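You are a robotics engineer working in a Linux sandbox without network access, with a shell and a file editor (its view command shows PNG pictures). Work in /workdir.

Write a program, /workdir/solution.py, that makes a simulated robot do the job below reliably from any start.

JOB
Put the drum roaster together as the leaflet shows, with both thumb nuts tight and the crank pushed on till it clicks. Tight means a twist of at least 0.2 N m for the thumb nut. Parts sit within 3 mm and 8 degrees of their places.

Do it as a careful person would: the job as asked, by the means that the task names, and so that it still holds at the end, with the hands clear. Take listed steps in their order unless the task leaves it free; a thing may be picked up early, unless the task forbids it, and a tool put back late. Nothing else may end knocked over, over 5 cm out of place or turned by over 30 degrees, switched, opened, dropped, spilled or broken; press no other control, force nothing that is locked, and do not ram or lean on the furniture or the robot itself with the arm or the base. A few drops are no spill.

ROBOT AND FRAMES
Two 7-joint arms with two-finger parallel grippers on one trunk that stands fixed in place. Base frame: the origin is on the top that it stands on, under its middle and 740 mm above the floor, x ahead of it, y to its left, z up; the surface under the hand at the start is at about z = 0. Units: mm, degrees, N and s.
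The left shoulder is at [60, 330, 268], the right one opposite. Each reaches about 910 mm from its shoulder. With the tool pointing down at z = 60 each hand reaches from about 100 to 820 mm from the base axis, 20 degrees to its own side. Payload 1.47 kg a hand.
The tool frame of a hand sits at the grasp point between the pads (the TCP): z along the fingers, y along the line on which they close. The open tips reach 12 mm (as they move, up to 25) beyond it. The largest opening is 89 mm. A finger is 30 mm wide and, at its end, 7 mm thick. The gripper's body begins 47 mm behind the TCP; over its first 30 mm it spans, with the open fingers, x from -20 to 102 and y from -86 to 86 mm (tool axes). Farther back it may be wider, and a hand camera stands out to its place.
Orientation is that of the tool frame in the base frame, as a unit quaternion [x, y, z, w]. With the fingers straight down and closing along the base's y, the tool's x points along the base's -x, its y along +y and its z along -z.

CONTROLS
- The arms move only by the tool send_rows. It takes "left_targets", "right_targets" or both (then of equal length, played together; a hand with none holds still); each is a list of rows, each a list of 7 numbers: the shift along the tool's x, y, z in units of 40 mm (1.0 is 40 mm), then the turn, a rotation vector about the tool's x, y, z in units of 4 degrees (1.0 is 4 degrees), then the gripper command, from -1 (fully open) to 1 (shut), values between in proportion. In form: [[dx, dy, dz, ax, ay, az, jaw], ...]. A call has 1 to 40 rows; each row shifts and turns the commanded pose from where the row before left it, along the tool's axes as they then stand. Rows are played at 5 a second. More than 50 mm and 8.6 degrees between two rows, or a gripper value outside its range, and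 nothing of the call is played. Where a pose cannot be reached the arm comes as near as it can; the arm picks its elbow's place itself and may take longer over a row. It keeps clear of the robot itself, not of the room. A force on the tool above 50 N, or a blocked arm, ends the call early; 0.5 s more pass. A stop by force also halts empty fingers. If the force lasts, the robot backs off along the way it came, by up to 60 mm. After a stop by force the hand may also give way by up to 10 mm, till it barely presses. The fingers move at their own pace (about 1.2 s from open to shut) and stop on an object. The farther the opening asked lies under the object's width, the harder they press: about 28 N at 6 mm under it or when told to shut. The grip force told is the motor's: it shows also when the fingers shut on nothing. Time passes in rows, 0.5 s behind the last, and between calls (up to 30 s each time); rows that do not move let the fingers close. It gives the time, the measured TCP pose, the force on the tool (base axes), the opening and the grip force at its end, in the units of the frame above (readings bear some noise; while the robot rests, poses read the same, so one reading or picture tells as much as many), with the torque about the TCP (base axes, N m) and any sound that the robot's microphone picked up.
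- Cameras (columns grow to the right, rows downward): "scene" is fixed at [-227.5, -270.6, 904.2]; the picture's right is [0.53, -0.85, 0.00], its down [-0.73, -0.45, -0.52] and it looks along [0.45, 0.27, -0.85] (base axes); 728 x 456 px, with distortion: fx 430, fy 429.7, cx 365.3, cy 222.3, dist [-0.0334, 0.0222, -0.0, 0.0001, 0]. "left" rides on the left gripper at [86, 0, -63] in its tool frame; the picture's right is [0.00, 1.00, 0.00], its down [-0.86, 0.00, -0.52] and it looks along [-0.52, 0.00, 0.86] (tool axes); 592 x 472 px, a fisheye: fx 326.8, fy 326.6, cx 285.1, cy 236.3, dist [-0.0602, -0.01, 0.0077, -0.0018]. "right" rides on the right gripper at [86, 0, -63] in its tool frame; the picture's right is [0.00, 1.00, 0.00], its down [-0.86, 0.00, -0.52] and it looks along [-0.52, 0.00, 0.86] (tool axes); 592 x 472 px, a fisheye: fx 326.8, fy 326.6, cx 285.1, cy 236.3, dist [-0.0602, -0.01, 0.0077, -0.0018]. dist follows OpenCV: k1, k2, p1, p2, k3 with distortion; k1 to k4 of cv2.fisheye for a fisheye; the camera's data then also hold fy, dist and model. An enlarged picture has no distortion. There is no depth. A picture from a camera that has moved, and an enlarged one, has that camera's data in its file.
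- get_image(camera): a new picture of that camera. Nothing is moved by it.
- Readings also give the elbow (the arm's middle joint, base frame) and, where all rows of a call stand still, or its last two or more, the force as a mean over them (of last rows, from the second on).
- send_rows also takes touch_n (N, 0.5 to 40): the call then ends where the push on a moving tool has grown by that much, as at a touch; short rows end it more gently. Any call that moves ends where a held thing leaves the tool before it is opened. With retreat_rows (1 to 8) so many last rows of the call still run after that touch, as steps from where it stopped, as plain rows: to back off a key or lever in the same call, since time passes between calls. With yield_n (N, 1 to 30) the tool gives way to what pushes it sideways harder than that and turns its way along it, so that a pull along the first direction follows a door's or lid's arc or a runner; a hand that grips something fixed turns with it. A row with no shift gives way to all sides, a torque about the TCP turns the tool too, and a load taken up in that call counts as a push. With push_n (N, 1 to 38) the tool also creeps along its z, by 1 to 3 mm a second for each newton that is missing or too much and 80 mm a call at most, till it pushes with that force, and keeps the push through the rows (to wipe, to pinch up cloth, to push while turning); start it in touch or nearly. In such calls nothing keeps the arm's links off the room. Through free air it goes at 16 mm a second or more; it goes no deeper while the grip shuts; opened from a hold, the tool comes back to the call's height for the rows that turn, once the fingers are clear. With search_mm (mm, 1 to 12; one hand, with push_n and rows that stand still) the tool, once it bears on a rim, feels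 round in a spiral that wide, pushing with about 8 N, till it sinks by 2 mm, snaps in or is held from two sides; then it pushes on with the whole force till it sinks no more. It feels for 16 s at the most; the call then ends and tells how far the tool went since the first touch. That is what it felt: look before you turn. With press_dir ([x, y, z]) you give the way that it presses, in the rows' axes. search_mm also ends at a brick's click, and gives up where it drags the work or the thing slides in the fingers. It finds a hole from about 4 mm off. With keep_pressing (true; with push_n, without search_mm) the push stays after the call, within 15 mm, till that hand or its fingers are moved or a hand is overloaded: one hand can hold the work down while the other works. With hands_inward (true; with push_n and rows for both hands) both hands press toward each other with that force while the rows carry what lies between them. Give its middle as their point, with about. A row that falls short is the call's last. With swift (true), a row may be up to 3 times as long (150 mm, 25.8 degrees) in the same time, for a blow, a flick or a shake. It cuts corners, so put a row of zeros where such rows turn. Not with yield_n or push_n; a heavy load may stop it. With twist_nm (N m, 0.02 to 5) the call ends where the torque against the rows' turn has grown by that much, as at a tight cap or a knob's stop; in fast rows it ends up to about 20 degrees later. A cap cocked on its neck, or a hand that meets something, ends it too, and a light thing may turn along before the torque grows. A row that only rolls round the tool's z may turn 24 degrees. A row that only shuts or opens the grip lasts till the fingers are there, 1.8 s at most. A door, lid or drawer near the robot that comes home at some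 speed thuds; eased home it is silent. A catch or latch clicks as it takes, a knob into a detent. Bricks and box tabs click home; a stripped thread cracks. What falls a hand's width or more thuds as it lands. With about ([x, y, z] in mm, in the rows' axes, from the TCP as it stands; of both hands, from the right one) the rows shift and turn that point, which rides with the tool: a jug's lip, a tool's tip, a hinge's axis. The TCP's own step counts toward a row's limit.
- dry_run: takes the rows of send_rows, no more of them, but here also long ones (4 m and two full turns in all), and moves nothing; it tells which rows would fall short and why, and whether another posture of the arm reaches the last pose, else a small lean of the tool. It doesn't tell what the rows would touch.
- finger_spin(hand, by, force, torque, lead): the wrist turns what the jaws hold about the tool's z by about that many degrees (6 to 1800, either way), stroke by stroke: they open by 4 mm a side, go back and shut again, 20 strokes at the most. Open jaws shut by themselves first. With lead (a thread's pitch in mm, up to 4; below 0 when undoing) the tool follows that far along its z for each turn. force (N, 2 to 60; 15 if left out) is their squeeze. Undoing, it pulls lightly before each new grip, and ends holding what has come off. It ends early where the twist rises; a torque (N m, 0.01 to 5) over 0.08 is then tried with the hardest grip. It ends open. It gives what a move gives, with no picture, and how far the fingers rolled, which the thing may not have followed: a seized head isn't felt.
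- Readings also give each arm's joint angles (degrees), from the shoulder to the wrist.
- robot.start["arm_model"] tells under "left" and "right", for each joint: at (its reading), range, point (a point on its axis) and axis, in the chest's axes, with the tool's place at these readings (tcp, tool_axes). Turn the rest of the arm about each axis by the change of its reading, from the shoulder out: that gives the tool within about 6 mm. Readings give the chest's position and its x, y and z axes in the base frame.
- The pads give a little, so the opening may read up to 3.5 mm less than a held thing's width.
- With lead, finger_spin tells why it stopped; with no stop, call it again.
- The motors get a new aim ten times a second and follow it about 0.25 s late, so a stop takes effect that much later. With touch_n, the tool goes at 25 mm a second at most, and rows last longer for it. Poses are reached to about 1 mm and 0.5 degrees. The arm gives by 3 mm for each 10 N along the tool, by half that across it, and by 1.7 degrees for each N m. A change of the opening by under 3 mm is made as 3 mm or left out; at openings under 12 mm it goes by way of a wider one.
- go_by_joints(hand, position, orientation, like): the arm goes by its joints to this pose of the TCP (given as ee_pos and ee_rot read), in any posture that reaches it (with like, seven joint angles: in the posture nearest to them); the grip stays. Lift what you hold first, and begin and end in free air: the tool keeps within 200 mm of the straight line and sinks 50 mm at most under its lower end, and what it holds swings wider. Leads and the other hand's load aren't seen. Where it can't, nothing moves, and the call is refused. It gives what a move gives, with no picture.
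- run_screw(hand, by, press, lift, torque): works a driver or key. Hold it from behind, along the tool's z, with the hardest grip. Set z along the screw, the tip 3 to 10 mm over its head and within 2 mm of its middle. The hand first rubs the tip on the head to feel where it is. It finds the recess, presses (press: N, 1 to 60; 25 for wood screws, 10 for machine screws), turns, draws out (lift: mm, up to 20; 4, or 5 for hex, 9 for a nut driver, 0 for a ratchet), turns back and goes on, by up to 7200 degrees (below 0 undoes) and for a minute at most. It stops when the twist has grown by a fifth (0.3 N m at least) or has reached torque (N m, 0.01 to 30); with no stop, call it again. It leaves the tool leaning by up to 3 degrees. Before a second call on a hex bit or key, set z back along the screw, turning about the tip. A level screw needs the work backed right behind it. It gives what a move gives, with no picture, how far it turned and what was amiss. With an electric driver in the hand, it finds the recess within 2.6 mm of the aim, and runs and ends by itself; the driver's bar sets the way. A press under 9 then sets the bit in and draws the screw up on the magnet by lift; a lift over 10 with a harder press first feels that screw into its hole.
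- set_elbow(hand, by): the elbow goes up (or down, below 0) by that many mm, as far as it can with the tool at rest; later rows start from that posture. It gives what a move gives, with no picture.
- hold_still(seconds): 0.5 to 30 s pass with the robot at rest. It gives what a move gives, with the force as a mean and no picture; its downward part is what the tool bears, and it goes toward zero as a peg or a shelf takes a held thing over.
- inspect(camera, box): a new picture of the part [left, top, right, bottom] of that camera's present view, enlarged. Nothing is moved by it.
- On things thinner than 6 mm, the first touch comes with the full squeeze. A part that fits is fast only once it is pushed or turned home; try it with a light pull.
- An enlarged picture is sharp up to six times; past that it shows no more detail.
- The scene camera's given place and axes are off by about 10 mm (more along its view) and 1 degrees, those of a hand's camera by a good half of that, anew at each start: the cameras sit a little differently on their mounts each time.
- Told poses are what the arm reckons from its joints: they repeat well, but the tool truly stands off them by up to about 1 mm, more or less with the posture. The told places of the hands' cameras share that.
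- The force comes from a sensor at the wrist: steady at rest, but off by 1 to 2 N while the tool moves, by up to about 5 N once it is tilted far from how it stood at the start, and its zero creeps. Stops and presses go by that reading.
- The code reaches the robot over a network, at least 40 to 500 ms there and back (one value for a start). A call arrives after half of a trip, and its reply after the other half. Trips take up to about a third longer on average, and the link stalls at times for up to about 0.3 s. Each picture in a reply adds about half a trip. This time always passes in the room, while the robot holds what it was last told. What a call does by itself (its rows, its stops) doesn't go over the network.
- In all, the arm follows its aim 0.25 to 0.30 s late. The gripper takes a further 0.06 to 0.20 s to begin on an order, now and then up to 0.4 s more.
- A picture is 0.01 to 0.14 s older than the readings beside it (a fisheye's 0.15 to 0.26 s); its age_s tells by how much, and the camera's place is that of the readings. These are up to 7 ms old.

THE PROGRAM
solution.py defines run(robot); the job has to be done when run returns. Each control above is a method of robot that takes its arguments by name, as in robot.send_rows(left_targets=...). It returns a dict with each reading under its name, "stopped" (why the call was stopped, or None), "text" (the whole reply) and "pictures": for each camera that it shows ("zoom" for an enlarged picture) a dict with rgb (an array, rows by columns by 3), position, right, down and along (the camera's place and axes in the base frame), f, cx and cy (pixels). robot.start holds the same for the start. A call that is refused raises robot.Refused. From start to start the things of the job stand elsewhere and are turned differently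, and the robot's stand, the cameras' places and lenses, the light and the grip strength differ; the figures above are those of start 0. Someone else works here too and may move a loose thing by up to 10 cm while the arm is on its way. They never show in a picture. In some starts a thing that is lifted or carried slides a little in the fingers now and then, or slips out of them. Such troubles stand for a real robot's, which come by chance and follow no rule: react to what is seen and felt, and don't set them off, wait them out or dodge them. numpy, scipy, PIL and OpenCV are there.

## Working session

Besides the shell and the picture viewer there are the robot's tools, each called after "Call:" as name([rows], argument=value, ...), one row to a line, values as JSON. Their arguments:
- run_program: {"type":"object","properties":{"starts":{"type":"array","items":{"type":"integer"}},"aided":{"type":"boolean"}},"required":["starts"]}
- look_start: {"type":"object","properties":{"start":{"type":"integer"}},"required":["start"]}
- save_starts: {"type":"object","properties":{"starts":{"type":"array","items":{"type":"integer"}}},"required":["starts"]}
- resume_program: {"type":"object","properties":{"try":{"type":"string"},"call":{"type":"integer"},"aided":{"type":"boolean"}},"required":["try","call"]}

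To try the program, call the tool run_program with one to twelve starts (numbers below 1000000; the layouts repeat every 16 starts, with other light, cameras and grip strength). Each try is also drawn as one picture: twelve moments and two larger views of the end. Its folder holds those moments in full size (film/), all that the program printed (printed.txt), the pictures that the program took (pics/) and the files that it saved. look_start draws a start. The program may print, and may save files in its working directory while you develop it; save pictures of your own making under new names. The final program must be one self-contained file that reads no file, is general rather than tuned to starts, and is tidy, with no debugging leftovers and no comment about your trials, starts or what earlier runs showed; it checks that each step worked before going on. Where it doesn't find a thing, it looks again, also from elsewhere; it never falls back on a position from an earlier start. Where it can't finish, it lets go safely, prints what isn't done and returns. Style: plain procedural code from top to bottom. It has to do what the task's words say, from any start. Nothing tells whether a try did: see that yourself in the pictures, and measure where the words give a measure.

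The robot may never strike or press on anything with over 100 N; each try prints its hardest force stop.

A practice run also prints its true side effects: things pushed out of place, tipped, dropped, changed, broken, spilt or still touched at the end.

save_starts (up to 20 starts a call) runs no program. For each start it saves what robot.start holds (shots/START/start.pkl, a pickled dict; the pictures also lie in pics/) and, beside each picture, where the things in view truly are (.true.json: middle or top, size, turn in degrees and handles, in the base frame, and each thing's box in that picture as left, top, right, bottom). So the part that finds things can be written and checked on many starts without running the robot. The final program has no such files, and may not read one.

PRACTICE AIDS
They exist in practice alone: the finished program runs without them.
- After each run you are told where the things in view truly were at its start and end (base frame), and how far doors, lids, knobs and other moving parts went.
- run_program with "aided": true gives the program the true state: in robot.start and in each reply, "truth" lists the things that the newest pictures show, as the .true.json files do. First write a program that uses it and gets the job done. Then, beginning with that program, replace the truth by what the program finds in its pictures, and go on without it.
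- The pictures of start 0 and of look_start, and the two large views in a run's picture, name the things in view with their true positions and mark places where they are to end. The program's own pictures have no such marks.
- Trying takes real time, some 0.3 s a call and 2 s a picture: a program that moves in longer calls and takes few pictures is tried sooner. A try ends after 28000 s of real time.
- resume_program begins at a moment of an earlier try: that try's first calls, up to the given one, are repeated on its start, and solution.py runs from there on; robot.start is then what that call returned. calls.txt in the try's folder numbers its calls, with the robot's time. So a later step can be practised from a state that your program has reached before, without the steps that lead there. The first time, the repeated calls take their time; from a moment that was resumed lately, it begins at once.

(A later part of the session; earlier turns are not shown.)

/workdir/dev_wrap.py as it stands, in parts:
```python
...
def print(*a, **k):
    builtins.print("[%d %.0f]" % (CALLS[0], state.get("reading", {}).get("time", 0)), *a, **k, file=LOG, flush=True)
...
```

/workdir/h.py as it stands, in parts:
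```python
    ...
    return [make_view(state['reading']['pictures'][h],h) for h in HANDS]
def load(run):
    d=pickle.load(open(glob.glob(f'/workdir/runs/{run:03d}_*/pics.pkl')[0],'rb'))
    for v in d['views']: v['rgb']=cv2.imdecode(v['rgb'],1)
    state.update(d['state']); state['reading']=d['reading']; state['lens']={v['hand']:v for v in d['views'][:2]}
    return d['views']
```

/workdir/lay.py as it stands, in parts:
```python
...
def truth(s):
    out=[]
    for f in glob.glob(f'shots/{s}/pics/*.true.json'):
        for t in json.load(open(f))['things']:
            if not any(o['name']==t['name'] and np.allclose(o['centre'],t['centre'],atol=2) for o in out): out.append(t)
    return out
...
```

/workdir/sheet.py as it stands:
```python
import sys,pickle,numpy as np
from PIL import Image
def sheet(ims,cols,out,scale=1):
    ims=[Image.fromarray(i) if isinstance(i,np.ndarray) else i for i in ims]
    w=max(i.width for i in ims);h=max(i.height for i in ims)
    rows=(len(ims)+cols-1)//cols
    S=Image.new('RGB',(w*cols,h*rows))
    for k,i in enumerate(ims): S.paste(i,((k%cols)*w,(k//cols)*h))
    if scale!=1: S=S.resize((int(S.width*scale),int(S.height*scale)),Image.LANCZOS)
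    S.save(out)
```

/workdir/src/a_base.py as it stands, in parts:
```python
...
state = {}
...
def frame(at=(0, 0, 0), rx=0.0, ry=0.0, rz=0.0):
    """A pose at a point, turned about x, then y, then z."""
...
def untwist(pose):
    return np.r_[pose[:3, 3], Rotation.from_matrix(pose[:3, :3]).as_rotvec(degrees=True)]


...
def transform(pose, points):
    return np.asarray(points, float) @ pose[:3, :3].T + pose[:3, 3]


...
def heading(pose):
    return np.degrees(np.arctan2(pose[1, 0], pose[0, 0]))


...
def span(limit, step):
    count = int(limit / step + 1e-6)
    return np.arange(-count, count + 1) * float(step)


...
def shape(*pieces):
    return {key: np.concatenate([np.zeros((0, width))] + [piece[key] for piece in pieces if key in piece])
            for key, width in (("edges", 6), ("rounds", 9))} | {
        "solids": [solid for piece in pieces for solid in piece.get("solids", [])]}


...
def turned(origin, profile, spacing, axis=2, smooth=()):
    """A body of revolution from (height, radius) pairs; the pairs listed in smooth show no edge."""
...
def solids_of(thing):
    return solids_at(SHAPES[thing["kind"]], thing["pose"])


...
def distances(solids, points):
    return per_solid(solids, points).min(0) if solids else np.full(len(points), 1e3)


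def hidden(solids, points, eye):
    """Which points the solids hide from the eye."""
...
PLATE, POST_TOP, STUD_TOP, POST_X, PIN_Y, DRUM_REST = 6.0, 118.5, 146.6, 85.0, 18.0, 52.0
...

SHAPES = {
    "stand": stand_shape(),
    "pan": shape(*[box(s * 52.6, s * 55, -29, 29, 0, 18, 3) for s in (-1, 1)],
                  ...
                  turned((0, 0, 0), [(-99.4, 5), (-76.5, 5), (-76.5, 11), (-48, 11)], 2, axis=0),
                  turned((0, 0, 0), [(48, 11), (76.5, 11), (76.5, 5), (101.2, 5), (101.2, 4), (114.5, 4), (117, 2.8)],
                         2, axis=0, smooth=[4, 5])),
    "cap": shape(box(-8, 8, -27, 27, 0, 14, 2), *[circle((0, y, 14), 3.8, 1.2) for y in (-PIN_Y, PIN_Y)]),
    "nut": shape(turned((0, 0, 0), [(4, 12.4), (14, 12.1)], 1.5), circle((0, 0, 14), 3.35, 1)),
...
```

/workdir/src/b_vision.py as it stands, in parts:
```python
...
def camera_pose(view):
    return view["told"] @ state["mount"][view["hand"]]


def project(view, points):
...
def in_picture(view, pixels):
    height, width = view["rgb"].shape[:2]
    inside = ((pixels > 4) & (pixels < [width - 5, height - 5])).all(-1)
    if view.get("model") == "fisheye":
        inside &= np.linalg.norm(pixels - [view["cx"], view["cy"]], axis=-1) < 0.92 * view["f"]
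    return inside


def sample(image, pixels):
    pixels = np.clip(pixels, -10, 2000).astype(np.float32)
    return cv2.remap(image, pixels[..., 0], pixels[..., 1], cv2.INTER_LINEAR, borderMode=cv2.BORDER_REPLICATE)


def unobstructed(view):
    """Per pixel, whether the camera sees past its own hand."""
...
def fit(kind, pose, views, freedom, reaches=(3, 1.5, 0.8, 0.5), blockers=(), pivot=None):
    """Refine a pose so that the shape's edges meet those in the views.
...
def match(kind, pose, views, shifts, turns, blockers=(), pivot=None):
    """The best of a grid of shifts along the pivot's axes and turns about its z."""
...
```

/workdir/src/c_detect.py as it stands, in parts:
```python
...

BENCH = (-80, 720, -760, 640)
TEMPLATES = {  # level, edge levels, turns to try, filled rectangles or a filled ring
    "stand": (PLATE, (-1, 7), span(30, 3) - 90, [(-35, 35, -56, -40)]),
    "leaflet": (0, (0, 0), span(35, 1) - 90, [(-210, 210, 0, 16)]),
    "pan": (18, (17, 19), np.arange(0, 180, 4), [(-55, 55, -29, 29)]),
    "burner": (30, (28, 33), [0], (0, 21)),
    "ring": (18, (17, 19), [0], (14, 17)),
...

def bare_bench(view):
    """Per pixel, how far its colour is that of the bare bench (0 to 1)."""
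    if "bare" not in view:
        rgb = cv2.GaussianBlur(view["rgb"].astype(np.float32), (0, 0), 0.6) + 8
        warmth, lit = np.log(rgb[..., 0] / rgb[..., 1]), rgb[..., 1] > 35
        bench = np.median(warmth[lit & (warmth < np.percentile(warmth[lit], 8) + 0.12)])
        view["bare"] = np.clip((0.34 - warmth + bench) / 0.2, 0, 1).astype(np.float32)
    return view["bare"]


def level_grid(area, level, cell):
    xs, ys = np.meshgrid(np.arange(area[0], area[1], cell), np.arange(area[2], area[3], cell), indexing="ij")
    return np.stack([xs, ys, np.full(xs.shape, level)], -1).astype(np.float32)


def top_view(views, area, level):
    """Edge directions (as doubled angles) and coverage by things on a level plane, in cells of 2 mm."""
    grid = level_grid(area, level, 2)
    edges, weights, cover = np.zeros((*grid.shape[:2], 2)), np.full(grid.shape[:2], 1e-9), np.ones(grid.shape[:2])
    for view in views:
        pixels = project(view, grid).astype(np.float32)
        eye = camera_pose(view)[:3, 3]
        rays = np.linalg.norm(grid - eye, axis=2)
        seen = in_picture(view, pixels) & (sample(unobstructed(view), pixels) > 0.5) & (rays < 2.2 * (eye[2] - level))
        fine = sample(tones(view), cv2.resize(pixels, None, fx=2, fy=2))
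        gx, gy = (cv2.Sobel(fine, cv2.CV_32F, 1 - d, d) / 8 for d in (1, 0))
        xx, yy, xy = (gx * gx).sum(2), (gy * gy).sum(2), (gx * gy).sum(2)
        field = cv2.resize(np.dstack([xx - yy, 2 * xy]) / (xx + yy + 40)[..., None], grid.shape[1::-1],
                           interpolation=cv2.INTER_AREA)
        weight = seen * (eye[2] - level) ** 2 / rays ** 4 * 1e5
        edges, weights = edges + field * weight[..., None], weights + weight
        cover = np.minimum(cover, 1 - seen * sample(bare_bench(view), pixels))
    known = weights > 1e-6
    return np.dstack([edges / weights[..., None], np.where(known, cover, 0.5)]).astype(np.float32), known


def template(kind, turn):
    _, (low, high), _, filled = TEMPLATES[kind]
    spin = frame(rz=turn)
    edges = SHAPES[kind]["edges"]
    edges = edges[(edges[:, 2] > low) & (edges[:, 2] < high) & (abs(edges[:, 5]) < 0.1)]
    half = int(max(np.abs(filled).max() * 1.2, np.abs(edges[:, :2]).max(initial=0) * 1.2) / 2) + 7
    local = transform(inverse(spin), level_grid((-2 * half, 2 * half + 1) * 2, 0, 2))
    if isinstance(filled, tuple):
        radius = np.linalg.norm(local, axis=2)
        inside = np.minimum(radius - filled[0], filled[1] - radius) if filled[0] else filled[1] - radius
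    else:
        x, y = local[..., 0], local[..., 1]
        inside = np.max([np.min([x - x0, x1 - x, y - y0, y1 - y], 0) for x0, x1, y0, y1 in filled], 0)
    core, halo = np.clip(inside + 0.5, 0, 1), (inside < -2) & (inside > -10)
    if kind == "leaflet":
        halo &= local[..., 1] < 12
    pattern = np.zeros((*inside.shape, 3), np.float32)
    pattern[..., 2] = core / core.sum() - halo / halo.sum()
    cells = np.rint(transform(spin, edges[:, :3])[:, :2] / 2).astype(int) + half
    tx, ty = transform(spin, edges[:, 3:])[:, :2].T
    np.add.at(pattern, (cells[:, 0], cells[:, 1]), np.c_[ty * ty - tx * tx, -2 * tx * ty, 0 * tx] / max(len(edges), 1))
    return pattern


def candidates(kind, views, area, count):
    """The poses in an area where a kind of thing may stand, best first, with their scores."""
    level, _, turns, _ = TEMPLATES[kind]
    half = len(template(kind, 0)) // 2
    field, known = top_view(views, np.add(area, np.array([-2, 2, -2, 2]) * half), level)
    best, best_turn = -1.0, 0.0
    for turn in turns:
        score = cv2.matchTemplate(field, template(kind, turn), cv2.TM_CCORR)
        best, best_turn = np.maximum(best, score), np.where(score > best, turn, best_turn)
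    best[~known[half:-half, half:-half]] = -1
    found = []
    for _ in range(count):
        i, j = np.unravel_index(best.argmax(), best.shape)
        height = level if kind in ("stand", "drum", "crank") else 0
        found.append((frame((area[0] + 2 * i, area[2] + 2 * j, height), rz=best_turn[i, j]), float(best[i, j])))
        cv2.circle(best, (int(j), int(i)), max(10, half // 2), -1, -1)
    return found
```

Call:
run_program(starts=[1,4,7,10,14])

```text
start 1: the program ran to its end; ended at 109 s after 64 calls; force stops 0; side effects: none; picture: runs/007_start1/film.png
truly, at the start (base frame, mm): chaff pan middle [154.0, -6.0, 9.0], turned 79.0 degrees; spirit burner middle [171.0, -163.0, 21.0], turned 89.0 degrees; flame ring middle [134.0, -537.0, 9.0], turned -177.0 degrees; wind screen middle [401.0, 61.0, 48.0], turned -9.0 degrees; roasting drum middle [373.0, -415.0, 52.0], turned -77.0 degrees; bearing cap middle [284.0, 131.0, 7.0], turned -20.0 degrees; bearing cap middle [383.0, -12.0, 7.0], turned -24.0 degrees; thumb nut middle [259.0, -69.0, 7.0], turned -164.0 degrees; thumb nut middle [230.0, -131.0, 7.0], turned -20.0 degrees; roaster crank middle [194.0, -413.0, 11.0], turned -58.0 degrees; leaflet middle [571.0, -121.0, 133.0], turned -94.0 degrees; drum rest middle [365.0, -417.0, 6.0], turned -77.0 degrees
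truly, at the end (base frame, mm): chaff pan middle [154.0, -6.0, 9.0], turned 79.0 degrees; spirit burner middle [171.0, -163.0, 21.0], turned 89.0 degrees; flame ring middle [134.0, -537.0, 9.0], turned -177.0 degrees; wind screen middle [401.0, 61.0, 48.0], turned -9.0 degrees; roasting drum middle [373.0, -415.0, 52.0], turned -77.0 degrees; bearing cap middle [284.0, 131.0, 7.0], turned -20.0 degrees; bearing cap middle [383.0, -12.0, 7.0], turned -24.0 degrees; thumb nut middle [259.0, -69.0, 7.0], turned -164.0 degrees; thumb nut middle [230.0, -131.0, 7.0], turned -20.0 degrees; roaster crank middle [194.0, -413.0, 11.0], turned -58.0 degrees; grounds drawer middle [333.0, 415.0, 22.0], turned -95.0 degrees; wooden crank grip middle [299.0, 323.0, 19.0], turned -95.0 degrees; burr spindle middle [477.0, 412.0, 67.0], turned -95.0 degrees; mill crank middle [420.0, 312.0, 15.0], turned -5.0 degrees; drilled block middle [477.0, 412.0, 10.0], turned -95.0 degrees; drum rest middle [365.0, -417.0, 6.0], turned -77.0 degrees

start 4: the program ran to its end; ended at 78 s after 64 calls; force stops 0; side effects: none; picture: runs/007_start4/film.png
truly, at the start (base frame, mm): chaff pan middle [157.0, 159.0, 9.0], turned -65.0 degrees; spirit burner middle [232.0, -60.0, 21.0], turned -119.0 degrees; flame ring middle [101.0, -227.0, 9.0], turned -16.0 degrees; wind screen middle [419.0, 192.0, 48.0], turned 56.0 degrees; roasting drum middle [305.0, -311.0, 52.0], turned -97.0 degrees; bearing cap middle [141.0, -20.0, 7.0], turned -36.0 degrees; bearing cap middle [322.0, 35.0, 7.0], turned 162.0 degrees; thumb nut middle [186.0, -214.0, 7.0], turned -136.0 degrees; thumb nut middle [163.0, -98.0, 7.0], turned -21.0 degrees; roaster crank middle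 [11.0, -191.0, 11.0], turned 106.0 degrees; drum rest middle [297.0, -310.0, 6.0], turned -97.0 degrees; leaflet middle [573.0, -134.0, 133.0], turned -100.0 degrees
truly, at the end (base frame, mm): chaff pan middle [157.0, 159.0, 9.0], turned -65.0 degrees; spirit burner middle [232.0, -60.0, 21.0], turned -119.0 degrees; flame ring middle [101.0, -227.0, 9.0], turned -16.0 degrees; wind screen middle [419.0, 192.0, 48.0], turned 56.0 degrees; roasting drum middle [305.0, -311.0, 52.0], turned -97.0 degrees; bearing cap middle [141.0, -20.0, 7.0], turned -36.0 degrees; bearing cap middle [322.0, 35.0, 7.0], turned 162.0 degrees; thumb nut middle [186.0, -214.0, 7.0], turned -136.0 degrees; thumb nut middle [163.0, -98.0, 7.0], turned -21.0 degrees; roaster crank middle [11.0, -191.0, 11.0], turned 106.0 degrees; wooden crank grip middle [279.0, 372.0, 19.0], turned -97.0 degrees; grounds drawer middle [316.0, 463.0, 22.0], turned -97.0 degrees; mill crank middle [400.0, 357.0, 15.0], turned -7.0 degrees; burr spindle middle [460.0, 456.0, 67.0], turned -97.0 degrees; drilled block middle [460.0, 456.0, 10.0], turned -97.0 degrees

start 7: the program ran to its end; ended at 90 s after 64 calls; force stops 0; side effects: none; picture: runs/007_start7/film.png
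truly, at the start (base frame, mm): chaff pan middle [215.0, -191.0, 9.0], turned -98.0 degrees; spirit burner middle [430.0, -3.0, 21.0], turned 113.0 degrees; flame ring middle [190.0, -353.0, 9.0], turned -159.0 degrees; wind screen middle [146.0, 109.0, 48.0], turned -42.0 degrees; roasting drum middle [362.0, -363.0, 52.0], turned -88.0 degrees; bearing cap middle [254.0, 153.0, 7.0], turned 86.0 degrees; bearing cap middle [317.0, 84.0, 7.0], turned 69.0 degrees; thumb nut middle [280.0, 16.0, 7.0], turned -153.0 degrees; thumb nut middle [112.0, -216.0, 7.0], turned 151.0 degrees; roaster crank middle [430.0, -500.0, 11.0], turned -84.0 degrees; leaflet middle [616.0, -228.0, 133.0], turned -94.0 degrees; drum rest middle [353.0, -363.0, 6.0], turned -88.0 degrees
truly, at the end (base frame, mm): chaff pan middle [215.0, -191.0, 9.0], turned -98.0 degrees; spirit burner middle [430.0, -3.0, 21.0], turned 113.0 degrees; flame ring middle [190.0, -353.0, 9.0], turned -159.0 degrees; wind screen middle [146.0, 109.0, 48.0], turned -42.0 degrees; roasting drum middle [362.0, -363.0, 52.0], turned -88.0 degrees; bearing cap middle [254.0, 153.0, 7.0], turned 86.0 degrees; bearing cap middle [317.0, 84.0, 7.0], turned 69.0 degrees; thumb nut middle [280.0, 16.0, 7.0], turned -153.0 degrees; thumb nut middle [112.0, -216.0, 7.0], turned 151.0 degrees; roaster crank middle [430.0, -500.0, 11.0], turned -84.0 degrees; wooden crank grip middle [315.0, 317.0, 19.0], turned -97.0 degrees; grounds drawer middle [352.0, 409.0, 22.0], turned -97.0 degrees; burr spindle middle [496.0, 401.0, 67.0], turned -97.0 degrees; mill crank middle [436.0, 303.0, 15.0], turned -7.0 degrees; drilled block middle [496.0, 401.0, 10.0], turned -97.0 degrees; ring burr middle [367.0, 709.0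, 13.0], turned -97.0 degrees

start 10: the program ran to its end; ended at 70 s after 64 calls; force stops 0; side effects: none; picture: runs/007_start10/film.png
truly, at the start (base frame, mm): chaff pan middle [90.0, 122.0, 9.0], turned 15.0 degrees; spirit burner middle [406.0, 226.0, 21.0], turned -93.0 degrees; flame ring middle [238.0, -345.0, 9.0], turned 52.0 degrees; wind screen middle [299.0, 263.0, 48.0], turned -147.0 degrees; roasting drum middle [231.0, -232.0, 52.0], turned -91.0 degrees; bearing cap middle [340.0, 153.0, 7.0], turned 7.0 degrees; bearing cap middle [232.0, 99.0, 7.0], turned -160.0 degrees; thumb nut middle [451.0, 169.0, 7.0], turned 124.0 degrees; thumb nut middle [190.0, 313.0, 7.0], turned 59.0 degrees; roaster crank middle [186.0, -30.0, 11.0], turned 173.0 degrees; leaflet middle [538.0, -152.0, 133.0], turned -106.0 degrees; drum rest middle [222.0, -232.0, 6.0], turned -91.0 degrees
truly, at the end (base frame, mm): chaff pan middle [90.0, 122.0, 9.0], turned 15.0 degrees; spirit burner middle [406.0, 226.0, 21.0], turned -93.0 degrees; flame ring middle [238.0, -345.0, 9.0], turned 52.0 degrees; wind screen middle [299.0, 263.0, 48.0], turned -147.0 degrees; roasting drum middle [231.0, -232.0, 52.0], turned -91.0 degrees; bearing cap middle [340.0, 153.0, 7.0], turned 7.0 degrees; bearing cap middle [232.0, 99.0, 7.0], turned -160.0 degrees; thumb nut middle [451.0, 169.0, 7.0], turned 124.0 degrees; thumb nut middle [190.0, 313.0, 7.0], turned 59.0 degrees; roaster crank middle [186.0, -30.0, 11.0], turned 173.0 degrees; wooden crank grip middle [253.0, 452.0, 19.0], turned -91.0 degrees; mill crank middle [375.0, 450.0, 15.0], turned -1.0 degrees; grounds drawer middle [281.0, 547.0, 22.0], turned -91.0 degrees;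 burr spindle middle [425.0, 554.0, 67.0], turned -91.0 degrees; drilled block middle [425.0, 554.0, 10.0], turned -91.0 degrees

start 14: the program ran to its end; ended at 87 s after 60 calls; force stops 0; side effects: none; picture: runs/007_start14/film.png
truly, at the start (base frame, mm): chaff pan middle [124.0, 46.0, 9.0], turned 37.0 degrees; spirit burner middle [426.0, 320.0, 21.0], turned -5.0 degrees; flame ring middle [203.0, -117.0, 9.0], turned 148.0 degrees; wind screen middle [221.0, 432.0, 48.0], turned 86.0 degrees; roasting drum middle [359.0, -75.0, 52.0], turned -77.0 degrees; bearing cap middle [302.0, 420.0, 7.0], turned -34.0 degrees; bearing cap middle [180.0, 222.0, 7.0], turned -114.0 degrees; thumb nut middle [261.0, 263.0, 7.0], turned -132.0 degrees; thumb nut middle [434.0, 185.0, 7.0], turned -15.0 degrees; roaster crank middle [110.0, -146.0, 11.0], turned -45.0 degrees; leaflet middle [590.0, 135.0, 133.0], turned -84.0 degrees; drum rest middle [351.0, -77.0, 6.0], turned -77.0 degrees
truly, at the end (base frame, mm): chaff pan middle [124.0, 46.0, 9.0], turned 37.0 degrees; spirit burner middle [426.0, 320.0, 21.0], turned -5.0 degrees; flame ring middle [203.0, -117.0, 9.0], turned 148.0 degrees; wind screen middle [221.0, 432.0, 48.0], turned 86.0 degrees; roasting drum middle [359.0, -75.0, 52.0], turned -77.0 degrees; bearing cap middle [302.0, 420.0, 7.0], turned -34.0 degrees; bearing cap middle [180.0, 222.0, 7.0], turned -114.0 degrees; thumb nut middle [261.0, 263.0, 7.0], turned -132.0 degrees; thumb nut middle [434.0, 185.0, 7.0], turned -15.0 degrees; roaster crank middle [110.0, -146.0, 11.0], turned -45.0 degrees; wooden crank grip middle [192.0, 612.0, 19.0], turned -86.0 degrees; mill crank middle [314.0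, 620.0, 15.0], turned 4.0 degrees; grounds drawer middle [212.0, 709.0, 22.0], turned -86.0 degrees; burr spindle middle [355.0, 728.0, 67.0], turned -86.0 degrees; drilled block middle [355.0, 728.0, 10.0], turned -86.0 degrees
```

```bash
cd /workdir; grep -h "mount\|walls\|refus\|Trace" runs/0{07,08,09,10,11}*/log.txt
```

```text
[0 0] walls 635.0 390.0 leaflet [ 475.26 -119.33] -94.0 0.8430882096290588
[23 42] right mount [   4.54    3.44    7.55   -0.6    -0.11   -0.24  350.53 -168.48    6.33  -94.89] worst 1.8
[55 93] left mount [   1.59   -0.51   -8.21   -0.27    0.83    0.03  349.58 -168.96    5.86  -94.91] worst 2.1
[64 108] walls 635.0 390.0 leaflet [ 477.58 -114.96] -94.0 0.5532761812210083
[0 0] walls 650.0 405.0 leaflet [ 458.07 -135.04] -107.0 0.8801697492599487
[23 26] right mount [  4.07  -1.5   -9.51   0.92   0.43  -0.19 340.04 -35.08   6.21 -91.38] worst 3.2
[55 60] left mount [ -2.98   1.84   0.38  -0.14   0.01   0.04 339.74 -35.06   6.65 -91.27] worst 3.0
[64 70] walls 640.0 390.0 leaflet [ 447.74 -129.06] -107.0 0.69899982213974
[0 0] walls 635.0 390.0 leaflet [499.39 122.47] -85.0 0.9348771572113037
[23 33] right mount [  7.88  -2.52   1.63   0.17  -0.42  -0.3  318.77 134.21   6.39 -86.22] worst 1.3
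[51 74] left mount [  1.75  -5.02  -0.56  -0.21  -0.07  -0.19 318.81 134.09   6.36 -86.27] worst 1.7
[60 87] walls 635.0 390.0 leaflet [496.81 126.09] -85.0 0.9003645181655884
[0 0] walls 630.0 380.0 leaflet [ 480.46 -116.46] -100.0 0.9433223009109497
[23 29] right mount [   4.17    1.68   -7.1     0.08    0.14    0.13  314.21 -120.85    6.26  -96.96] worst 2.3
[55 66] left mount [  -3.47    1.85   -9.49   -0.22    0.09    0.11  314.64 -121.06    6.12  -96.95] worst 1.9
[64 78] walls 635.0 390.0 leaflet [ 480.64 -119.06] -100.0 0.8952898979187012
[0 0] walls 640.0 410.0 leaflet [ 523.8  -221.96] -94.0 0.9395217895507812
[23 36] right mount [   1.36   -0.73    4.84   -0.15    0.26   -0.    351.52 -175.79    6.18  -96.86] worst 2.4
[55 77] left mount [  -1.42    3.15    6.15    0.31    0.32    0.77  351.98 -175.69    7.4   -96.96] worst 2.0
[64 90] walls 640.0 390.0 leaflet [ 523.98 -221.69] -95.0 0.8920109272003174grep: runs/008*/log.txt: No such file or directory
grep: runs/009*/log.txt: No such file or directory
grep: runs/010*/log.txt: No such file or directory
grep: runs/011*/log.txt: No such file or directory
```

```bash
cd /workdir; python - <<'E'
p='src/c_detect.py'; s=open(p).read()
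i=s.index("BENCH = ("); j=s.index('def level_grid')
s=s[:i]+'''TEMPLATES = {  # colour, level, levels of the edges used, turns to try, filled rectangles or a filled ring
    "stand": ("brass", PLATE, (-1, 7), span(30, 3) - 90, [(-35, 35, -56, -40)]),
    "leaflet": ("any", 0, (0, 0), span(35, 1) - 90, [(-210, 210, 0, 16)]),
    "pan": ("steel", 18, (17, 19), np.arange(0, 180, 4), [(-55, 55, -29, 29)]),
    "burner": ("brass", 30, (28, 33), [0], (11, 21)),
    "ring": ("black", 18, (17, 19), [0], (13.5, 17)),
    "screen": ("steel", 95, (94, 96), np.arange(0, 360, 3), [(-62, 62, 10, 13), (-62, -59, -13, 13), (59, 62, -13, 13)]),
    "drum": ("any", DRUM_REST, (0, 0), np.arange(0, 180, 5), [(-48, 48, -45, 45), (-76, 76, -11, 11), (-100, 100, -5, 5)]),
    "cap": ("brass", 14, (13, 15), np.arange(0, 180, 7.5), [(-8, 8, -27, 27)]),
    "nut": ("steel", 14, (13, 15), [0], (3, 12.3)),
    "crank": ("red", 11, (0, 0), np.arange(0, 360, 6), [(0, 21, -11, 11), (1, 7, 0, 61), (7, 58, 44, 64)]),
}


def ramp(value, start, end):
    return np.clip((value - start) / (end - start), 0, 1).astype(np.float32)


def colour_map(view, colour):
    """Per pixel, how far it has a colour (0 to 1). Colours are judged against that of the bare bench."""
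    if "colours" not in view:
        rgb = cv2.GaussianBlur(view["rgb"].astype(np.float32), (0, 0), 0.6) + 8
        ratio, lit = np.log(rgb[..., 0] / rgb[..., 1]), rgb[..., 1] > 35
        bench = np.median(rgb[lit & (ratio < np.percentile(ratio[lit], 8) + 0.12)], 0)
        red, green, blue = np.log(rgb / bench).transpose(2, 0, 1)
        warm, yellow = red - green, green - blue
        covered = ramp(warm, 0.14, 0.34)
        view["colours"] = {"any": covered, "bare": 1 - covered, "black": ramp(green, -0.3, -0.7),
                           "steel": covered * ramp(green, -0.5, -0.2) * ramp(yellow, 0.4, 0.2) * ramp(warm, 1.0, 0.8),
                           "brass": covered * np.maximum(ramp(yellow, 0.2, 0.5), 0.7 * ramp(rgb[..., 0], 235, 255)),
                           "red": ramp(warm, 0.55, 0.8)}
    return view["colours"][colour]


'''+s[j:]
s=s.replace('''def top_view(views, area, level):
    """Edge directions (as doubled angles) and coverage by things on a level plane, in cells of 2 mm."""''','''def top_view(views, area, level, colour):
    """Edge directions (as doubled angles) and a colour on a level plane, in cells of 2 mm; and which were seen."""''')
s=s.replace('''    edges, weights, cover = np.zeros((*grid.shape[:2], 2)), np.full(grid.shape[:2], 1e-9), np.ones(grid.shape[:2])
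''','''    total, weights = np.zeros(grid.shape, np.float32), np.full(grid.shape[:2], 1e-9, np.float32)
''')
i=s.index("        edges, weights = edges + field"); j=s.index("def template")
s=s[:i]+'''        total += np.dstack([field, sample(colour_map(view, colour), pixels)]) * weight[..., None]
        weights += weight
    return total / weights[..., None], weights > 1e-6


'''+s[j:]
s=s.replace("_, (low, high), _, filled =","_, _, (low, high), _, filled =").replace("level, _, turns, _ = TEMPLATES","colour, level, _, turns, _ = TEMPLATES").replace("* half), level)","* half), level, colour)")
open(p,'w').write(s)
p='src/e_survey.py'; s=open(p).read()
s=s.replace('bare_bench(view)','colour_map(view, "bare")')
open(p,'w').write(s)
p='h.py'; s=open(p).read()
s=s.replace("def load(run):","def load(run,start='*'):").replace("_*/pics.pkl","_start{start}/pics.pkl")
open(p,'w').write(s)
E
cat > t7.py <<'E'
exec(open('h.py').read())
BENCH=(-80,720,-760,640)
for s in map(int,sys.argv[1:]):
    V=load(7,s); W=[v for v in V if v.get('model')=='fisheye']; T=truth(s); print('==',s)
    for kind in list(TEMPLATES)[1:]:
        t0=time.time(); c=candidates(kind,W,BENCH,4)
        tr=np.array([t['centre'][:2] for t in T if t['name'].endswith(kind) and 'mill' not in t['name']])
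        print(kind,[('*' if np.linalg.norm(tr-p[:2,3],axis=1).min()<{'crank':50,'leaflet':110}.get(kind,12) else '',*p[:2,3].astype(int).tolist(),round(sc,2)) for p,sc in c],round(time.time()-t0,1))
E
(python t7.py 1 4 7 > v/o1.txt &  python t7.py 10 14 > v/o2.txt; wait); cat v/o1.txt v/o2.txt
```

```text
== 1
leaflet [('*', 476, -114, 0.88), ('', 590, 538, 0.85), ('', 708, -582, 0.63), ('', 484, 18, 0.6)] 9.3
pan [('*', 154, -6, 1.64), ('', 344, 416, 0.9), ('', 698, 352, 0.86), ('', 148, -46, 0.75)] 4.9
burner [('*', 170, -164, 1.44), ('', 144, -524, 0.43), ('', 294, 320, 0.41), ('', 374, 422, 0.41)] 2.8
ring [('*', 136, -534, 1.16), ('', 478, 414, 0.92), ('', 298, 324, 0.57), ('', 614, 480, 0.52)] 2.7
screen [('*', 400, 60, 1.3), ('', 470, 560, 0.99), ('', 382, 566, 0.88), ('', 588, 332, 0.88)] 6.9
drum [('*', 368, -416, 0.68), ('', 420, 530, 0.58), ('', 426, 614, 0.54), ('', 338, 402, 0.52)] 5.0
cap [('*', 284, 130, 1.48), ('*', 382, -12, 1.24), ('', 302, -172, 1.07), ('', 304, -150, 0.89)] 3.3
nut [('*', 230, -130, 1.78), ('*', 258, -68, 1.76), ('', 592, 504, 0.7), ('', 162, -52, 0.68)] 2.6
crank [('*', 204, -374, 0.58), ('', 380, 628, 0.45), ('', 604, 486, 0.42), ('', 376, 540, 0.39)] 4.8
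== 4
leaflet [('*', 480, -118, 0.94), ('', 580, 590, 0.9), ('', 504, 12, 0.63), ('', 456, -250, 0.62)] 8.6
pan [('*', 158, 158, 1.63), ('', 140, 194, 0.73), ('', 176, 122, 0.72), ('', 328, 468, 0.7)] 4.8
burner [('*', 232, -60, 1.38), ('', 360, 466, 0.41), ('', 276, 370, 0.4), ('', 306, 476, 0.34)] 2.9
ring [('*', 104, -226, 1.05), ('', 462, 458, 0.88), ('', 278, 372, 0.58), ('', 602, 514, 0.56)] 2.7
screen [('*', 418, 192, 1.36), ('', 372, 610, 1.05), ('', 460, 602, 1.04), ('', 522, 504, 0.91)] 6.8
drum [('*', 298, -310, 0.69), ('', 408, 570, 0.55), ('', -78, 198, 0.52), ('', 572, 388, 0.51)] 5.3
cap [('*', 140, -20, 1.39), ('*', 322, 34, 1.26), ('', 268, -108, 1.07), ('', 266, -130, 0.87)] 3.6
nut [('*', 186, -214, 1.84), ('*', 162, -98, 1.77), ('', 152, -6, 0.73), ('', 130, -34, 0.71)] 2.7
crank [('', 596, 522, 0.47), ('*', -10, -226, 0.47), ('*', 50, -218, 0.45), ('', -70, -202, 0.42)] 5.6
== 7
leaflet [('*', 522, -222, 0.93), ('', 532, -90, 0.65), ('', 512, -354, 0.63), ('', 610, 466, 0.57)] 9.3
pan [('*', 216, -192, 1.66), ('', 366, 408, 0.94), ('', 692, 452, 0.8), ('', 220, -152, 0.75)] 5.2
burner [('*', 430, -4, 1.4), ('', 312, 314, 0.44), ('', 494, 400, 0.42), ('', 392, 414, 0.41)] 2.6
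ring [('*', 192, -352, 1.1), ('', 500, 400, 0.84), ('', 316, 316, 0.62), ('', 446, -466, 0.58)] 2.5
screen [('*', 146, 110, 1.53), ('', 550, 356, 0.94), ('', 544, 304, 0.93), ('', 608, 318, 0.9)] 6.7
drum [('*', 356, -364, 0.66), ('', 440, 522, 0.56), ('', 484, 602, 0.54), ('', 358, 394, 0.52)] 5.0
cap [('*', 318, 84, 1.6), ('*', 254, 152, 1.51), ('', 304, -176, 1.09), ('', 430, -526, 0.86)] 3.2
nut [('*', 112, -216, 1.84), ('*', 280, 16, 1.83), ('', 238, -150, 0.67), ('', 226, -238, 0.66)] 2.2
crank [('*', 458, -470, 0.58), ('', 638, 486, 0.49), ('', 414, 620, 0.44), ('*', 394, -470, 0.42)] 4.4
== 10
leaflet [('*', 448, -124, 0.93), ('', 532, 638, 0.77), ('', 410, -252, 0.63), ('', 486, 4, 0.63)] 9.5
pan [('*', 92, 122, 1.61), ('', 654, 512, 0.77), ('', 550, 542, 0.74), ('', 290, 556, 0.73)] 5.1
burner [('*', 408, 224, 1.28), ('', 252, 448, 0.43), ('', 324, 558, 0.36), ('', 268, 556, 0.33)] 2.8
ring [('', 428, 554, 0.93), ('*', 238, -344, 0.9), ('', 254, 454, 0.58), ('', 560, 624, 0.54)] 2.8
screen [('*', 298, 262, 1.41), ('', 572, 434, 1.0), ('', 498, 616, 0.91), ('', 322, 534, 0.83)] 6.9
drum [('*', 222, -234, 0.66), ('', 294, 526, 0.57), ('', -78, 604, 0.52), ('', 368, 638, 0.5)] 5.1
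cap [('*', 340, 152, 1.52), ('*', 232, 98, 1.48), ('', 292, -40, 1.05), ('', 310, 574, 0.91)] 3.4
nut [('*', 452, 168, 1.77), ('*', 190, 314, 1.68), ('', 536, 634, 0.73), ('', 138, 118, 0.69)] 2.6
crank [('*', 210, -64, 0.57), ('', 612, 602, 0.42), ('', 552, 638, 0.41), ('*', 222, 0, 0.38)] 4.7
== 14
leaflet [('*', 496, 124, 0.92), ('', 484, 256, 0.65), ('', 510, -8, 0.63), ('', 222, -722, 0.62)] 7.8
pan [('*', 124, 46, 1.66), ('', 158, 70, 0.74), ('', 84, -294, 0.65), ('', 502, 284, 0.64)] 4.6
burner [('*', 426, 320, 1.44), ('', 190, 608, 0.39), ('', 208, -106, 0.36), ('', 138, 50, 0.34)] 2.6
ring [('*', 204, -114, 1.09), ('', 430, 184, 0.43), ('', 436, 324, 0.43), ('', 110, -112, 0.39)] 2.5
screen [('*', 222, 432, 1.48), ('', 494, 632, 0.82), ('', 202, 472, 0.82), ('', 196, 396, 0.78)] 6.7
drum [('*', 352, -78, 0.62), ('', 172, -534, 0.46), ('', 96, 306, 0.45), ('', 92, -264, 0.44)] 5.1
cap [('*', 180, 222, 1.63), ('*', 302, 420, 1.55), ('', 272, 124, 1.02), ('', 126, -168, 0.85)] 3.5
nut [('*', 434, 184, 1.79), ('*', 260, 264, 1.61), ('', 170, 58, 0.69), ('', 148, 86, 0.69)] 2.5
crank [('*', 112, -106, 0.54), ('*', 64, -144, 0.43), ('', 174, -96, 0.39), ('*', 140, -158, 0.38)] 5.1
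```

```bash
cd /workdir; python - <<'E'
p='src/a_base.py'; s=open(p).read()
s=s.replace('''SHAPES = {
''','''SPLINE = turned((0, 0, 0), [(101.2, 4), (114.5, 4), (117, 2.8)], 1.5, axis=0, smooth=[0, 1])
SHAPES = {
''')
s=s.replace('''                  turned((0, 0, 0), [(48, 11), (76.5, 11), (76.5, 5), (101.2, 5), (101.2, 4), (114.5, 4), (117, 2.8)],
                         2, axis=0, smooth=[4, 5])),
''','''                  turned((0, 0, 0), [(48, 11), (76.5, 11), (76.5, 5), (101.2, 5)], 2, axis=0), SPLINE),
    "spline": SPLINE,
''')
open(p,'w').write(s)
p='src/c_detect.py'; s=open(p).read()
s+='''

def clearest(views, point, blockers, count):
    """The views that show a place best: from near and from above."""
    def merit(view):
        eye, pixel = camera_pose(view)[:3, 3], project(view, point[None, None])
        seen = in_picture(view, pixel).all() and sample(unobstructed(view), pixel).all()
        return seen * (eye[2] - point[2]) / np.sum((eye - point) ** 2) * (1 - 0.9 * hidden(blockers, point[None], eye)[0])
    return sorted(views, key=merit, reverse=True)[:count]


def on_bench(kind, pose, views, slack, blockers):
    """Refine the pose of a thing that stands on the bench, within slack mm. Returns it with its support."""
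    turns = span(1.5 * slack, 3) if len(TEMPLATES[kind][3]) > 1 else [0]
    pose = match(kind, pose, views, (span(slack, 1.5), span(slack, 1.5), [0]), turns, blockers)
    lean = 3 if kind == "crank" else 0.2
    return fit(kind, pose, views, (3, 3, 0.5, lean, lean, 3 if len(turns) > 1 else 0.01), blockers=blockers)


def overlaps(thing, others):
    inner = transform(thing["pose"], SHAPES[thing["kind"]]["edges"][:, :3] * (0.8, 0.8, 0.5))
    return (distances([solid for o in others for solid in solids_of(o)], inner) < 0).mean() > 0.15


def identify(kind, views, area, count, known):
    """Up to count things of a kind in an area, apart from the known things."""
    blockers = [solid for thing in known for solid in solids_of(thing)]
    found = []
    for pose, score in candidates(kind, views, area, count + 4):
        if score < LEAST_SCORE[kind] or overlaps({"kind": kind, "pose": pose}, known):
            continue
        best = clearest(views, np.r_[pose[:2, 3], TEMPLATES[kind][1]], blockers, 4)
        pose, support = on_bench(kind, pose, best, 6, blockers)
        if kind == "drum":
            pose = max(pose, pose @ frame(rz=180), key=lambda p: fit("spline", p, best, [0.3] * 6, (1.5, 0.8))[1])
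        print("   ", kind, untwist(pose).round(1), round(score, 2), round(support, 2))
        if support > 0.25:
            found.append((score * support, {"kind": kind, "pose": pose}))
    things = []
    for _, thing in sorted(found, key=lambda item: -item[0]):
        if not overlaps(thing, things):
            things.append(thing)
    return things[:count]
'''
s=s.replace('''

def ramp(''','''LEAST_SCORE = {"drum": 0.45, "screen": 0.95, "pan": 1.0, "burner": 0.65, "crank": 0.33, "cap": 0.85, "nut": 0.95, "ring": 0.55}


def ramp(''')
open(p,'w').write(s)
E
cat > t7.py <<'E'
exec(open('h.py').read())
for s in map(int,sys.argv[1:]):
    V=load(7,s); W=[v for v in V if v.get('model')=='fisheye']; T=truth(s); print('==',s)
    x,y=state['stand']['pose'][:2,3]
    for kind in LEAST_SCORE:
        t0=time.time(); c=identify(kind,W,(-60,x+250,y-520,y+520),2 if kind in('cap','nut') else 1,state['things']); state['things']+=c
        print(kind,[(t['centre'][:2],t['yaw']) for t in T if t['name'].endswith(kind) and 'mill' not in t['name']],[(t['pose'][:2,3],round(heading(t['pose']))) for t in c],round(time.time()-t0,1))
E
(python t7.py 1 4 7 > v/o1.txt &  python t7.py 10 14 > v/o2.txt; wait); cat v/o1.txt v/o2.txt
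```

```text
== 1
    drum [ 365.3 -416.7   51.2   -0.     0.1   12.6] 0.68 0.42
    drum [ 88.7 332.2  52.2  -0.   -0.  -84.3] 0.49 0.1
    drum [-39.2 202.3  52.    0.   -0.  167.4] 0.49 0.08
    drum [167.3  -8.3  51.9  -0.    0.  104.5] 0.46 0.08
drum [([373.0, -415.0], -77.0)] [(array([ 365.25, -416.68]), 13)] 5.4
    screen [400.2  61.5  -0.    0.    0.1  -9. ] 1.27 0.48
screen [([401.0, 61.0], -9.0)] [(array([400.21,  61.46]), -9)] 6.0
    pan [152.9  -7.3  -0.4   0.    0.1  78.7] 1.64 0.4
pan [([154.0, -6.0], 79.0)] [(array([152.89,  -7.25]), 79)] 3.8
    burner [ 169.7 -164.    -0.3   -0.    -0.    -0. ] 1.44 0.48
burner [([171.0, -163.0], 89.0)] [(array([ 169.69, -164.04]), 0)] 2.1
    crank [ 206.5 -374.1   11.2   -7.6    3.  -148.2] 0.58 0.59
    crank [ 144.9 -398.5   11.1    0.5   -2.3  -59.4] 0.38 0.2
    crank [ 266.1 -388.1   11.     1.2    0.8  124.6] 0.37 0.16
    crank [ 213.4 -432.3   11.     0.9    0.8   36.2] 0.35 0.21
crank [([194.0, -413.0], -58.0)] [(array([ 206.45, -374.15]), -148)] 5.3
    cap [284.1 131.9  -0.8   0.   -0.  160.2] 1.51 0.64
    cap [381.5 -12.1   0.   -0.1   0.  155.6] 1.2 0.6
cap [([284.0, 131.0], -20.0), ([383.0, -12.0], -24.0)] [(array([284.13, 131.88]), 160), (array([381.53, -12.09]), 156)] 3.1
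    nut [ 229.7 -130.8   -0.3    0.    -0.     0. ] 1.79 0.53
    nut [257.3 -69.2  -0.2   0.    0.    0. ] 1.76 0.5
nut [([259.0, -69.0], -164.0), ([230.0, -131.0], -20.0)] [(array([ 229.74, -130.83]), 0), (array([257.32, -69.2 ]), 0)] 2.0
    ring [ 135.4 -536.1    0.    -0.     0.    -0. ] 1.14 0.56
    ring [297.5 321.1   0.1   0.   -0.    0. ] 0.57 0.24
ring [([134.0, -537.0], -177.0)] [(array([ 135.39, -536.06]), 0)] 2.1
== 4
    drum [ 296.8 -310.    52.1    0.     0.    -7.8] 0.68 0.41
    drum [104.1 337.7  51.9  -0.    0.  115.7] 0.45 0.08
drum [([305.0, -311.0], -97.0)] [(array([ 296.85, -309.99]), -8)] 4.6
    screen [419.3 192.5  -0.5  -0.1  -0.   55.8] 1.37 0.47
screen [([419.0, 192.0], 56.0)] [(array([419.31, 192.48]), 56)] 5.5
    pan [157.1 158.   -0.7   0.1   0.1 115. ] 1.62 0.37
pan [([157.0, 159.0], -65.0)] [(array([157.09, 157.99]), 115)] 3.5
    burner [231.9 -59.8  -0.2   0.   -0.    0. ] 1.38 0.37
burner [([232.0, -60.0], -119.0)] [(array([231.94, -59.79]), 0)] 1.9
    crank [ -10.3 -224.6   10.8   -1.2    0.6   15.7] 0.46 0.59
    crank [  54.8 -228.3   11.    -0.3   -2.   104.5] 0.46 0.14
    crank [  31.9 -158.3   10.9    5.7   -7.9 -165.9] 0.36 0.29
    crank [ -66.1 -172.9   10.8   -4.5    4.5  -87.2] 0.33 0.17
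crank [([11.0, -191.0], 106.0)] [(array([ -10.34, -224.62]), 16)] 4.8
    cap [140.2 -20.2  -0.6   0.1  -0.  143.5] 1.38 0.64
    cap [321.9  35.2   0.3   0.   -0.  162.1] 1.29 0.64
    cap [ 268.5 -107.3    0.3    0.     0.   173.3] 1.07 0.44
    cap [ 266.7 -122.1    0.4    0.    -0.   172.1] 0.91 0.38
cap [([141.0, -20.0], -36.0), ([322.0, 35.0], 162.0)] [(array([140.21, -20.2 ]), 144), (array([321.88,  35.19]), 162)] 3.2
    nut [ 185.8 -214.8   -0.5   -0.     0.    -0. ] 1.81 0.59
    nut [162.7 -97.9   0.   -0.    0.   -0. ] 1.77 0.59
nut [([186.0, -214.0], -136.0), ([163.0, -98.0], -21.0)] [(array([ 185.77, -214.78]), 0), (array([162.72, -97.95]), 0)] 1.5
    ring [ 100.9 -226.9   -0.4   -0.     0.    -0. ] 1.05 0.45
    ring [277.9 374.7   0.    0.   -0.    0. ] 0.59 0.25
ring [([101.0, -227.0], -16.0)] [(array([ 100.93, -226.95]), 0)] 1.5
== 7
    drum [ 353.8 -363.1   52.2    0.    -0.1    1.2] 0.66 0.43
    drum [ 93.8 338.6  52.1   0.    0.  -92.4] 0.49 0.09
    drum [ 217.2 -195.6   52.1    0.     0.   -68.8] 0.47 0.06
    drum [  91.4 -320.    52.     0.    -0.   107.9] 0.45 0.12
drum [([362.0, -363.0], -88.0)] [(array([ 353.79, -363.07]), 1)] 5.0
    screen [146.3 109.9  -0.4   0.1   0.1 -42.5] 1.52 0.51
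screen [([146.0, 109.0], -42.0)] [(array([146.35, 109.94]), -43)] 5.2
    pan [ 214.7 -191.7   -0.2   -0.1   -0.    82.5] 1.66 0.47
pan [([215.0, -191.0], -98.0)] [(array([ 214.72, -191.69]), 82)] 3.1
    burner [431.   -2.8   0.1   0.   -0.1   0. ] 1.41 0.49
burner [([430.0, -3.0], 113.0)] [(array([430.98,  -2.8 ]), 0)] 1.8
    crank [ 457.5 -470.2   10.6    2.6    6.7 -172.9] 0.58 0.62
    crank [ 395.1 -463.5   11.     0.9    2.7  -86.4] 0.41 0.19
    crank [ 514.4 -493.2   11.1    0.9    2.4  110.3] 0.4 0.13
crank [([430.0, -500.0], -84.0)] [(array([ 457.48, -470.19]), -173)] 4.8
    cap [317.4  84.1  -0.4   0.   -0.   68.5] 1.57 0.68
    cap [254.6 153.    0.4   0.   -0.   86. ] 1.53 0.63
cap [([254.0, 153.0], 86.0), ([317.0, 84.0], 69.0)] [(array([317.43,  84.11]), 69), (array([254.58, 152.96]), 86)] 3.2
    nut [ 112.3 -215.7   -0.5    0.    -0.     0. ] 1.84 0.64
    nut [279.9  15.7  -0.1  -0.   -0.   -0. ] 1.81 0.6
nut [([280.0, 16.0], -153.0), ([112.0, -216.0], 151.0)] [(array([ 112.3 , -215.67]), 0), (array([279.93,  15.72]), 0)] 2.0
    ring [ 190.8 -353.1   -0.3   -0.     0.    -0. ] 1.1 0.52
    ring [317.2 315.1  -0.    0.   -0.    0. ] 0.62 0.25
ring [([190.0, -353.0], -159.0)] [(array([ 190.77, -353.07]), 0)] 2.0
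== 10
    drum [ 222.  -232.4   51.4    0.     0.    -1. ] 0.66 0.4
drum [([231.0, -232.0], -91.0)] [(array([ 222.03, -232.38]), -1)] 4.1
    screen [ 299.2  262.8   -1.3    0.2   -0.1 -146.9] 1.41 0.59
    screen [564.6 433.4  -0.5  -0.    0.  178.8] 1.0 0.18
screen [([299.0, 263.0], -147.0)] [(array([299.17, 262.77]), -147)] 6.2
    pan [ 93.  123.1  -0.4   0.   -0.   14.3] 1.59 0.41
pan [([90.0, 122.0], 15.0)] [(array([ 92.98, 123.06]), 14)] 3.8
    burner [407.1 225.6   0.3  -0.   -0.    0. ] 1.3 0.52
burner [([406.0, 226.0], -93.0)] [(array([407.09, 225.56]), 0)] 2.0
    crank [208.3 -63.3  11.   -0.1  -1.8  82.4] 0.58 0.6
    crank [228.8  -2.8  11.1  -2.2   1.5 170.1] 0.38 0.16
    crank [ 163.1 -118.5   11.     0.4    0.1   14.5] 0.37 0.08
crank [([186.0, -30.0], 173.0)] [(array([208.3 , -63.34]), 82)] 4.9
    cap [340.9 152.8  -0.   -0.    0.    6.8] 1.51 0.62
    cap [232.7  98.7  -1.1   0.   -0.   19.6] 1.47 0.64
    cap [292.7 -42.8   0.1  -0.    0.   -1.7] 1.05 0.42
cap [([340.0, 153.0], 7.0), ([232.0, 99.0], -160.0)] [(array([232.67,  98.71]), 20), (array([340.89, 152.82]), 7)] 3.4
    nut [190.3 313.4  -0.5  -0.    0.   -0. ] 1.72 0.63
    nut [452.  168.3  -0.1   0.    0.    0. ] 1.71 0.65
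nut [([451.0, 169.0], 124.0), ([190.0, 313.0], 59.0)] [(array([451.95, 168.27]), 0), (array([190.34, 313.37]), 0)] 1.9
    ring [ 238.3 -346.    -0.5   -0.     0.    -0. ] 0.88 0.42
    ring [254.8 458.8   0.   -0.    0.    0. ] 0.59 0.28
ring [([238.0, -345.0], 52.0)] [(array([ 238.34, -346.04]), 0)] 2.1
== 14
    drum [350.8 -77.3  51.3  -0.    0.1  12.9] 0.62 0.44
drum [([359.0, -75.0], -77.0)] [(array([350.78, -77.33]), 13)] 4.0
    screen [220.6 432.9  -1.2   0.2   0.2  85.6] 1.48 0.59
screen [([221.0, 432.0], 86.0)] [(array([220.62, 432.91]), 86)] 5.5
    pan [125.6  47.1  -0.1   0.1   0.1  36.6] 1.66 0.45
pan [([124.0, 46.0], 37.0)] [(array([125.56,  47.08]), 37)] 3.5
    burner [426.3 319.7   0.2  -0.   -0.1   0. ] 1.44 0.49
burner [([426.0, 320.0], -5.0)] [(array([426.34, 319.7 ]), 0)] 1.9
    crank [ 112.8 -106.2   10.4   -9.3    2.7 -136.2] 0.54 0.6
    crank [  59.2 -142.4   10.8   -3.     0.   -40.3] 0.43 0.18
    crank [ 169.1 -101.8   11.1    0.8    2.4  144.2] 0.39 0.13
    crank [ 132.7 -159.8   10.7    5.1   -0.4   47.9] 0.38 0.27
    crank [ 110.9 -182.6   10.6    0.8   -0.8   44.3] 0.33 0.3
crank [([110.0, -146.0], -45.0)] [(array([ 112.83, -106.21]), -136)] 5.1
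    cap [179.8 221.5  -0.8   0.   -0.   65.5] 1.63 0.6
    cap [301.6 419.7  -0.4   0.1  -0.  146.2] 1.55 0.68
    cap [271.3 123.3   0.3   0.    0.    3.9] 1.02 0.45
cap [([302.0, 420.0], -34.0), ([180.0, 222.0], -114.0)] [(array([301.59, 419.69]), 146), (array([179.82, 221.52]), 66)] 2.9
    nut [433.3 185.1   0.   -0.    0.    0. ] 1.8 0.59
    nut [260.5 263.3  -0.4  -0.    0.   -0. ] 1.6 0.62
nut [([261.0, 263.0], -132.0), ([434.0, 185.0], -15.0)] [(array([433.32, 185.14]), 0), (array([260.54, 263.29]), 0)] 1.6
    ring [ 203.3 -117.7   -0.8   -0.     0.    -0. ] 1.09 0.5
ring [([203.0, -117.0], 148.0)] [(array([ 203.32, -117.73]), 0)] 1.5
```

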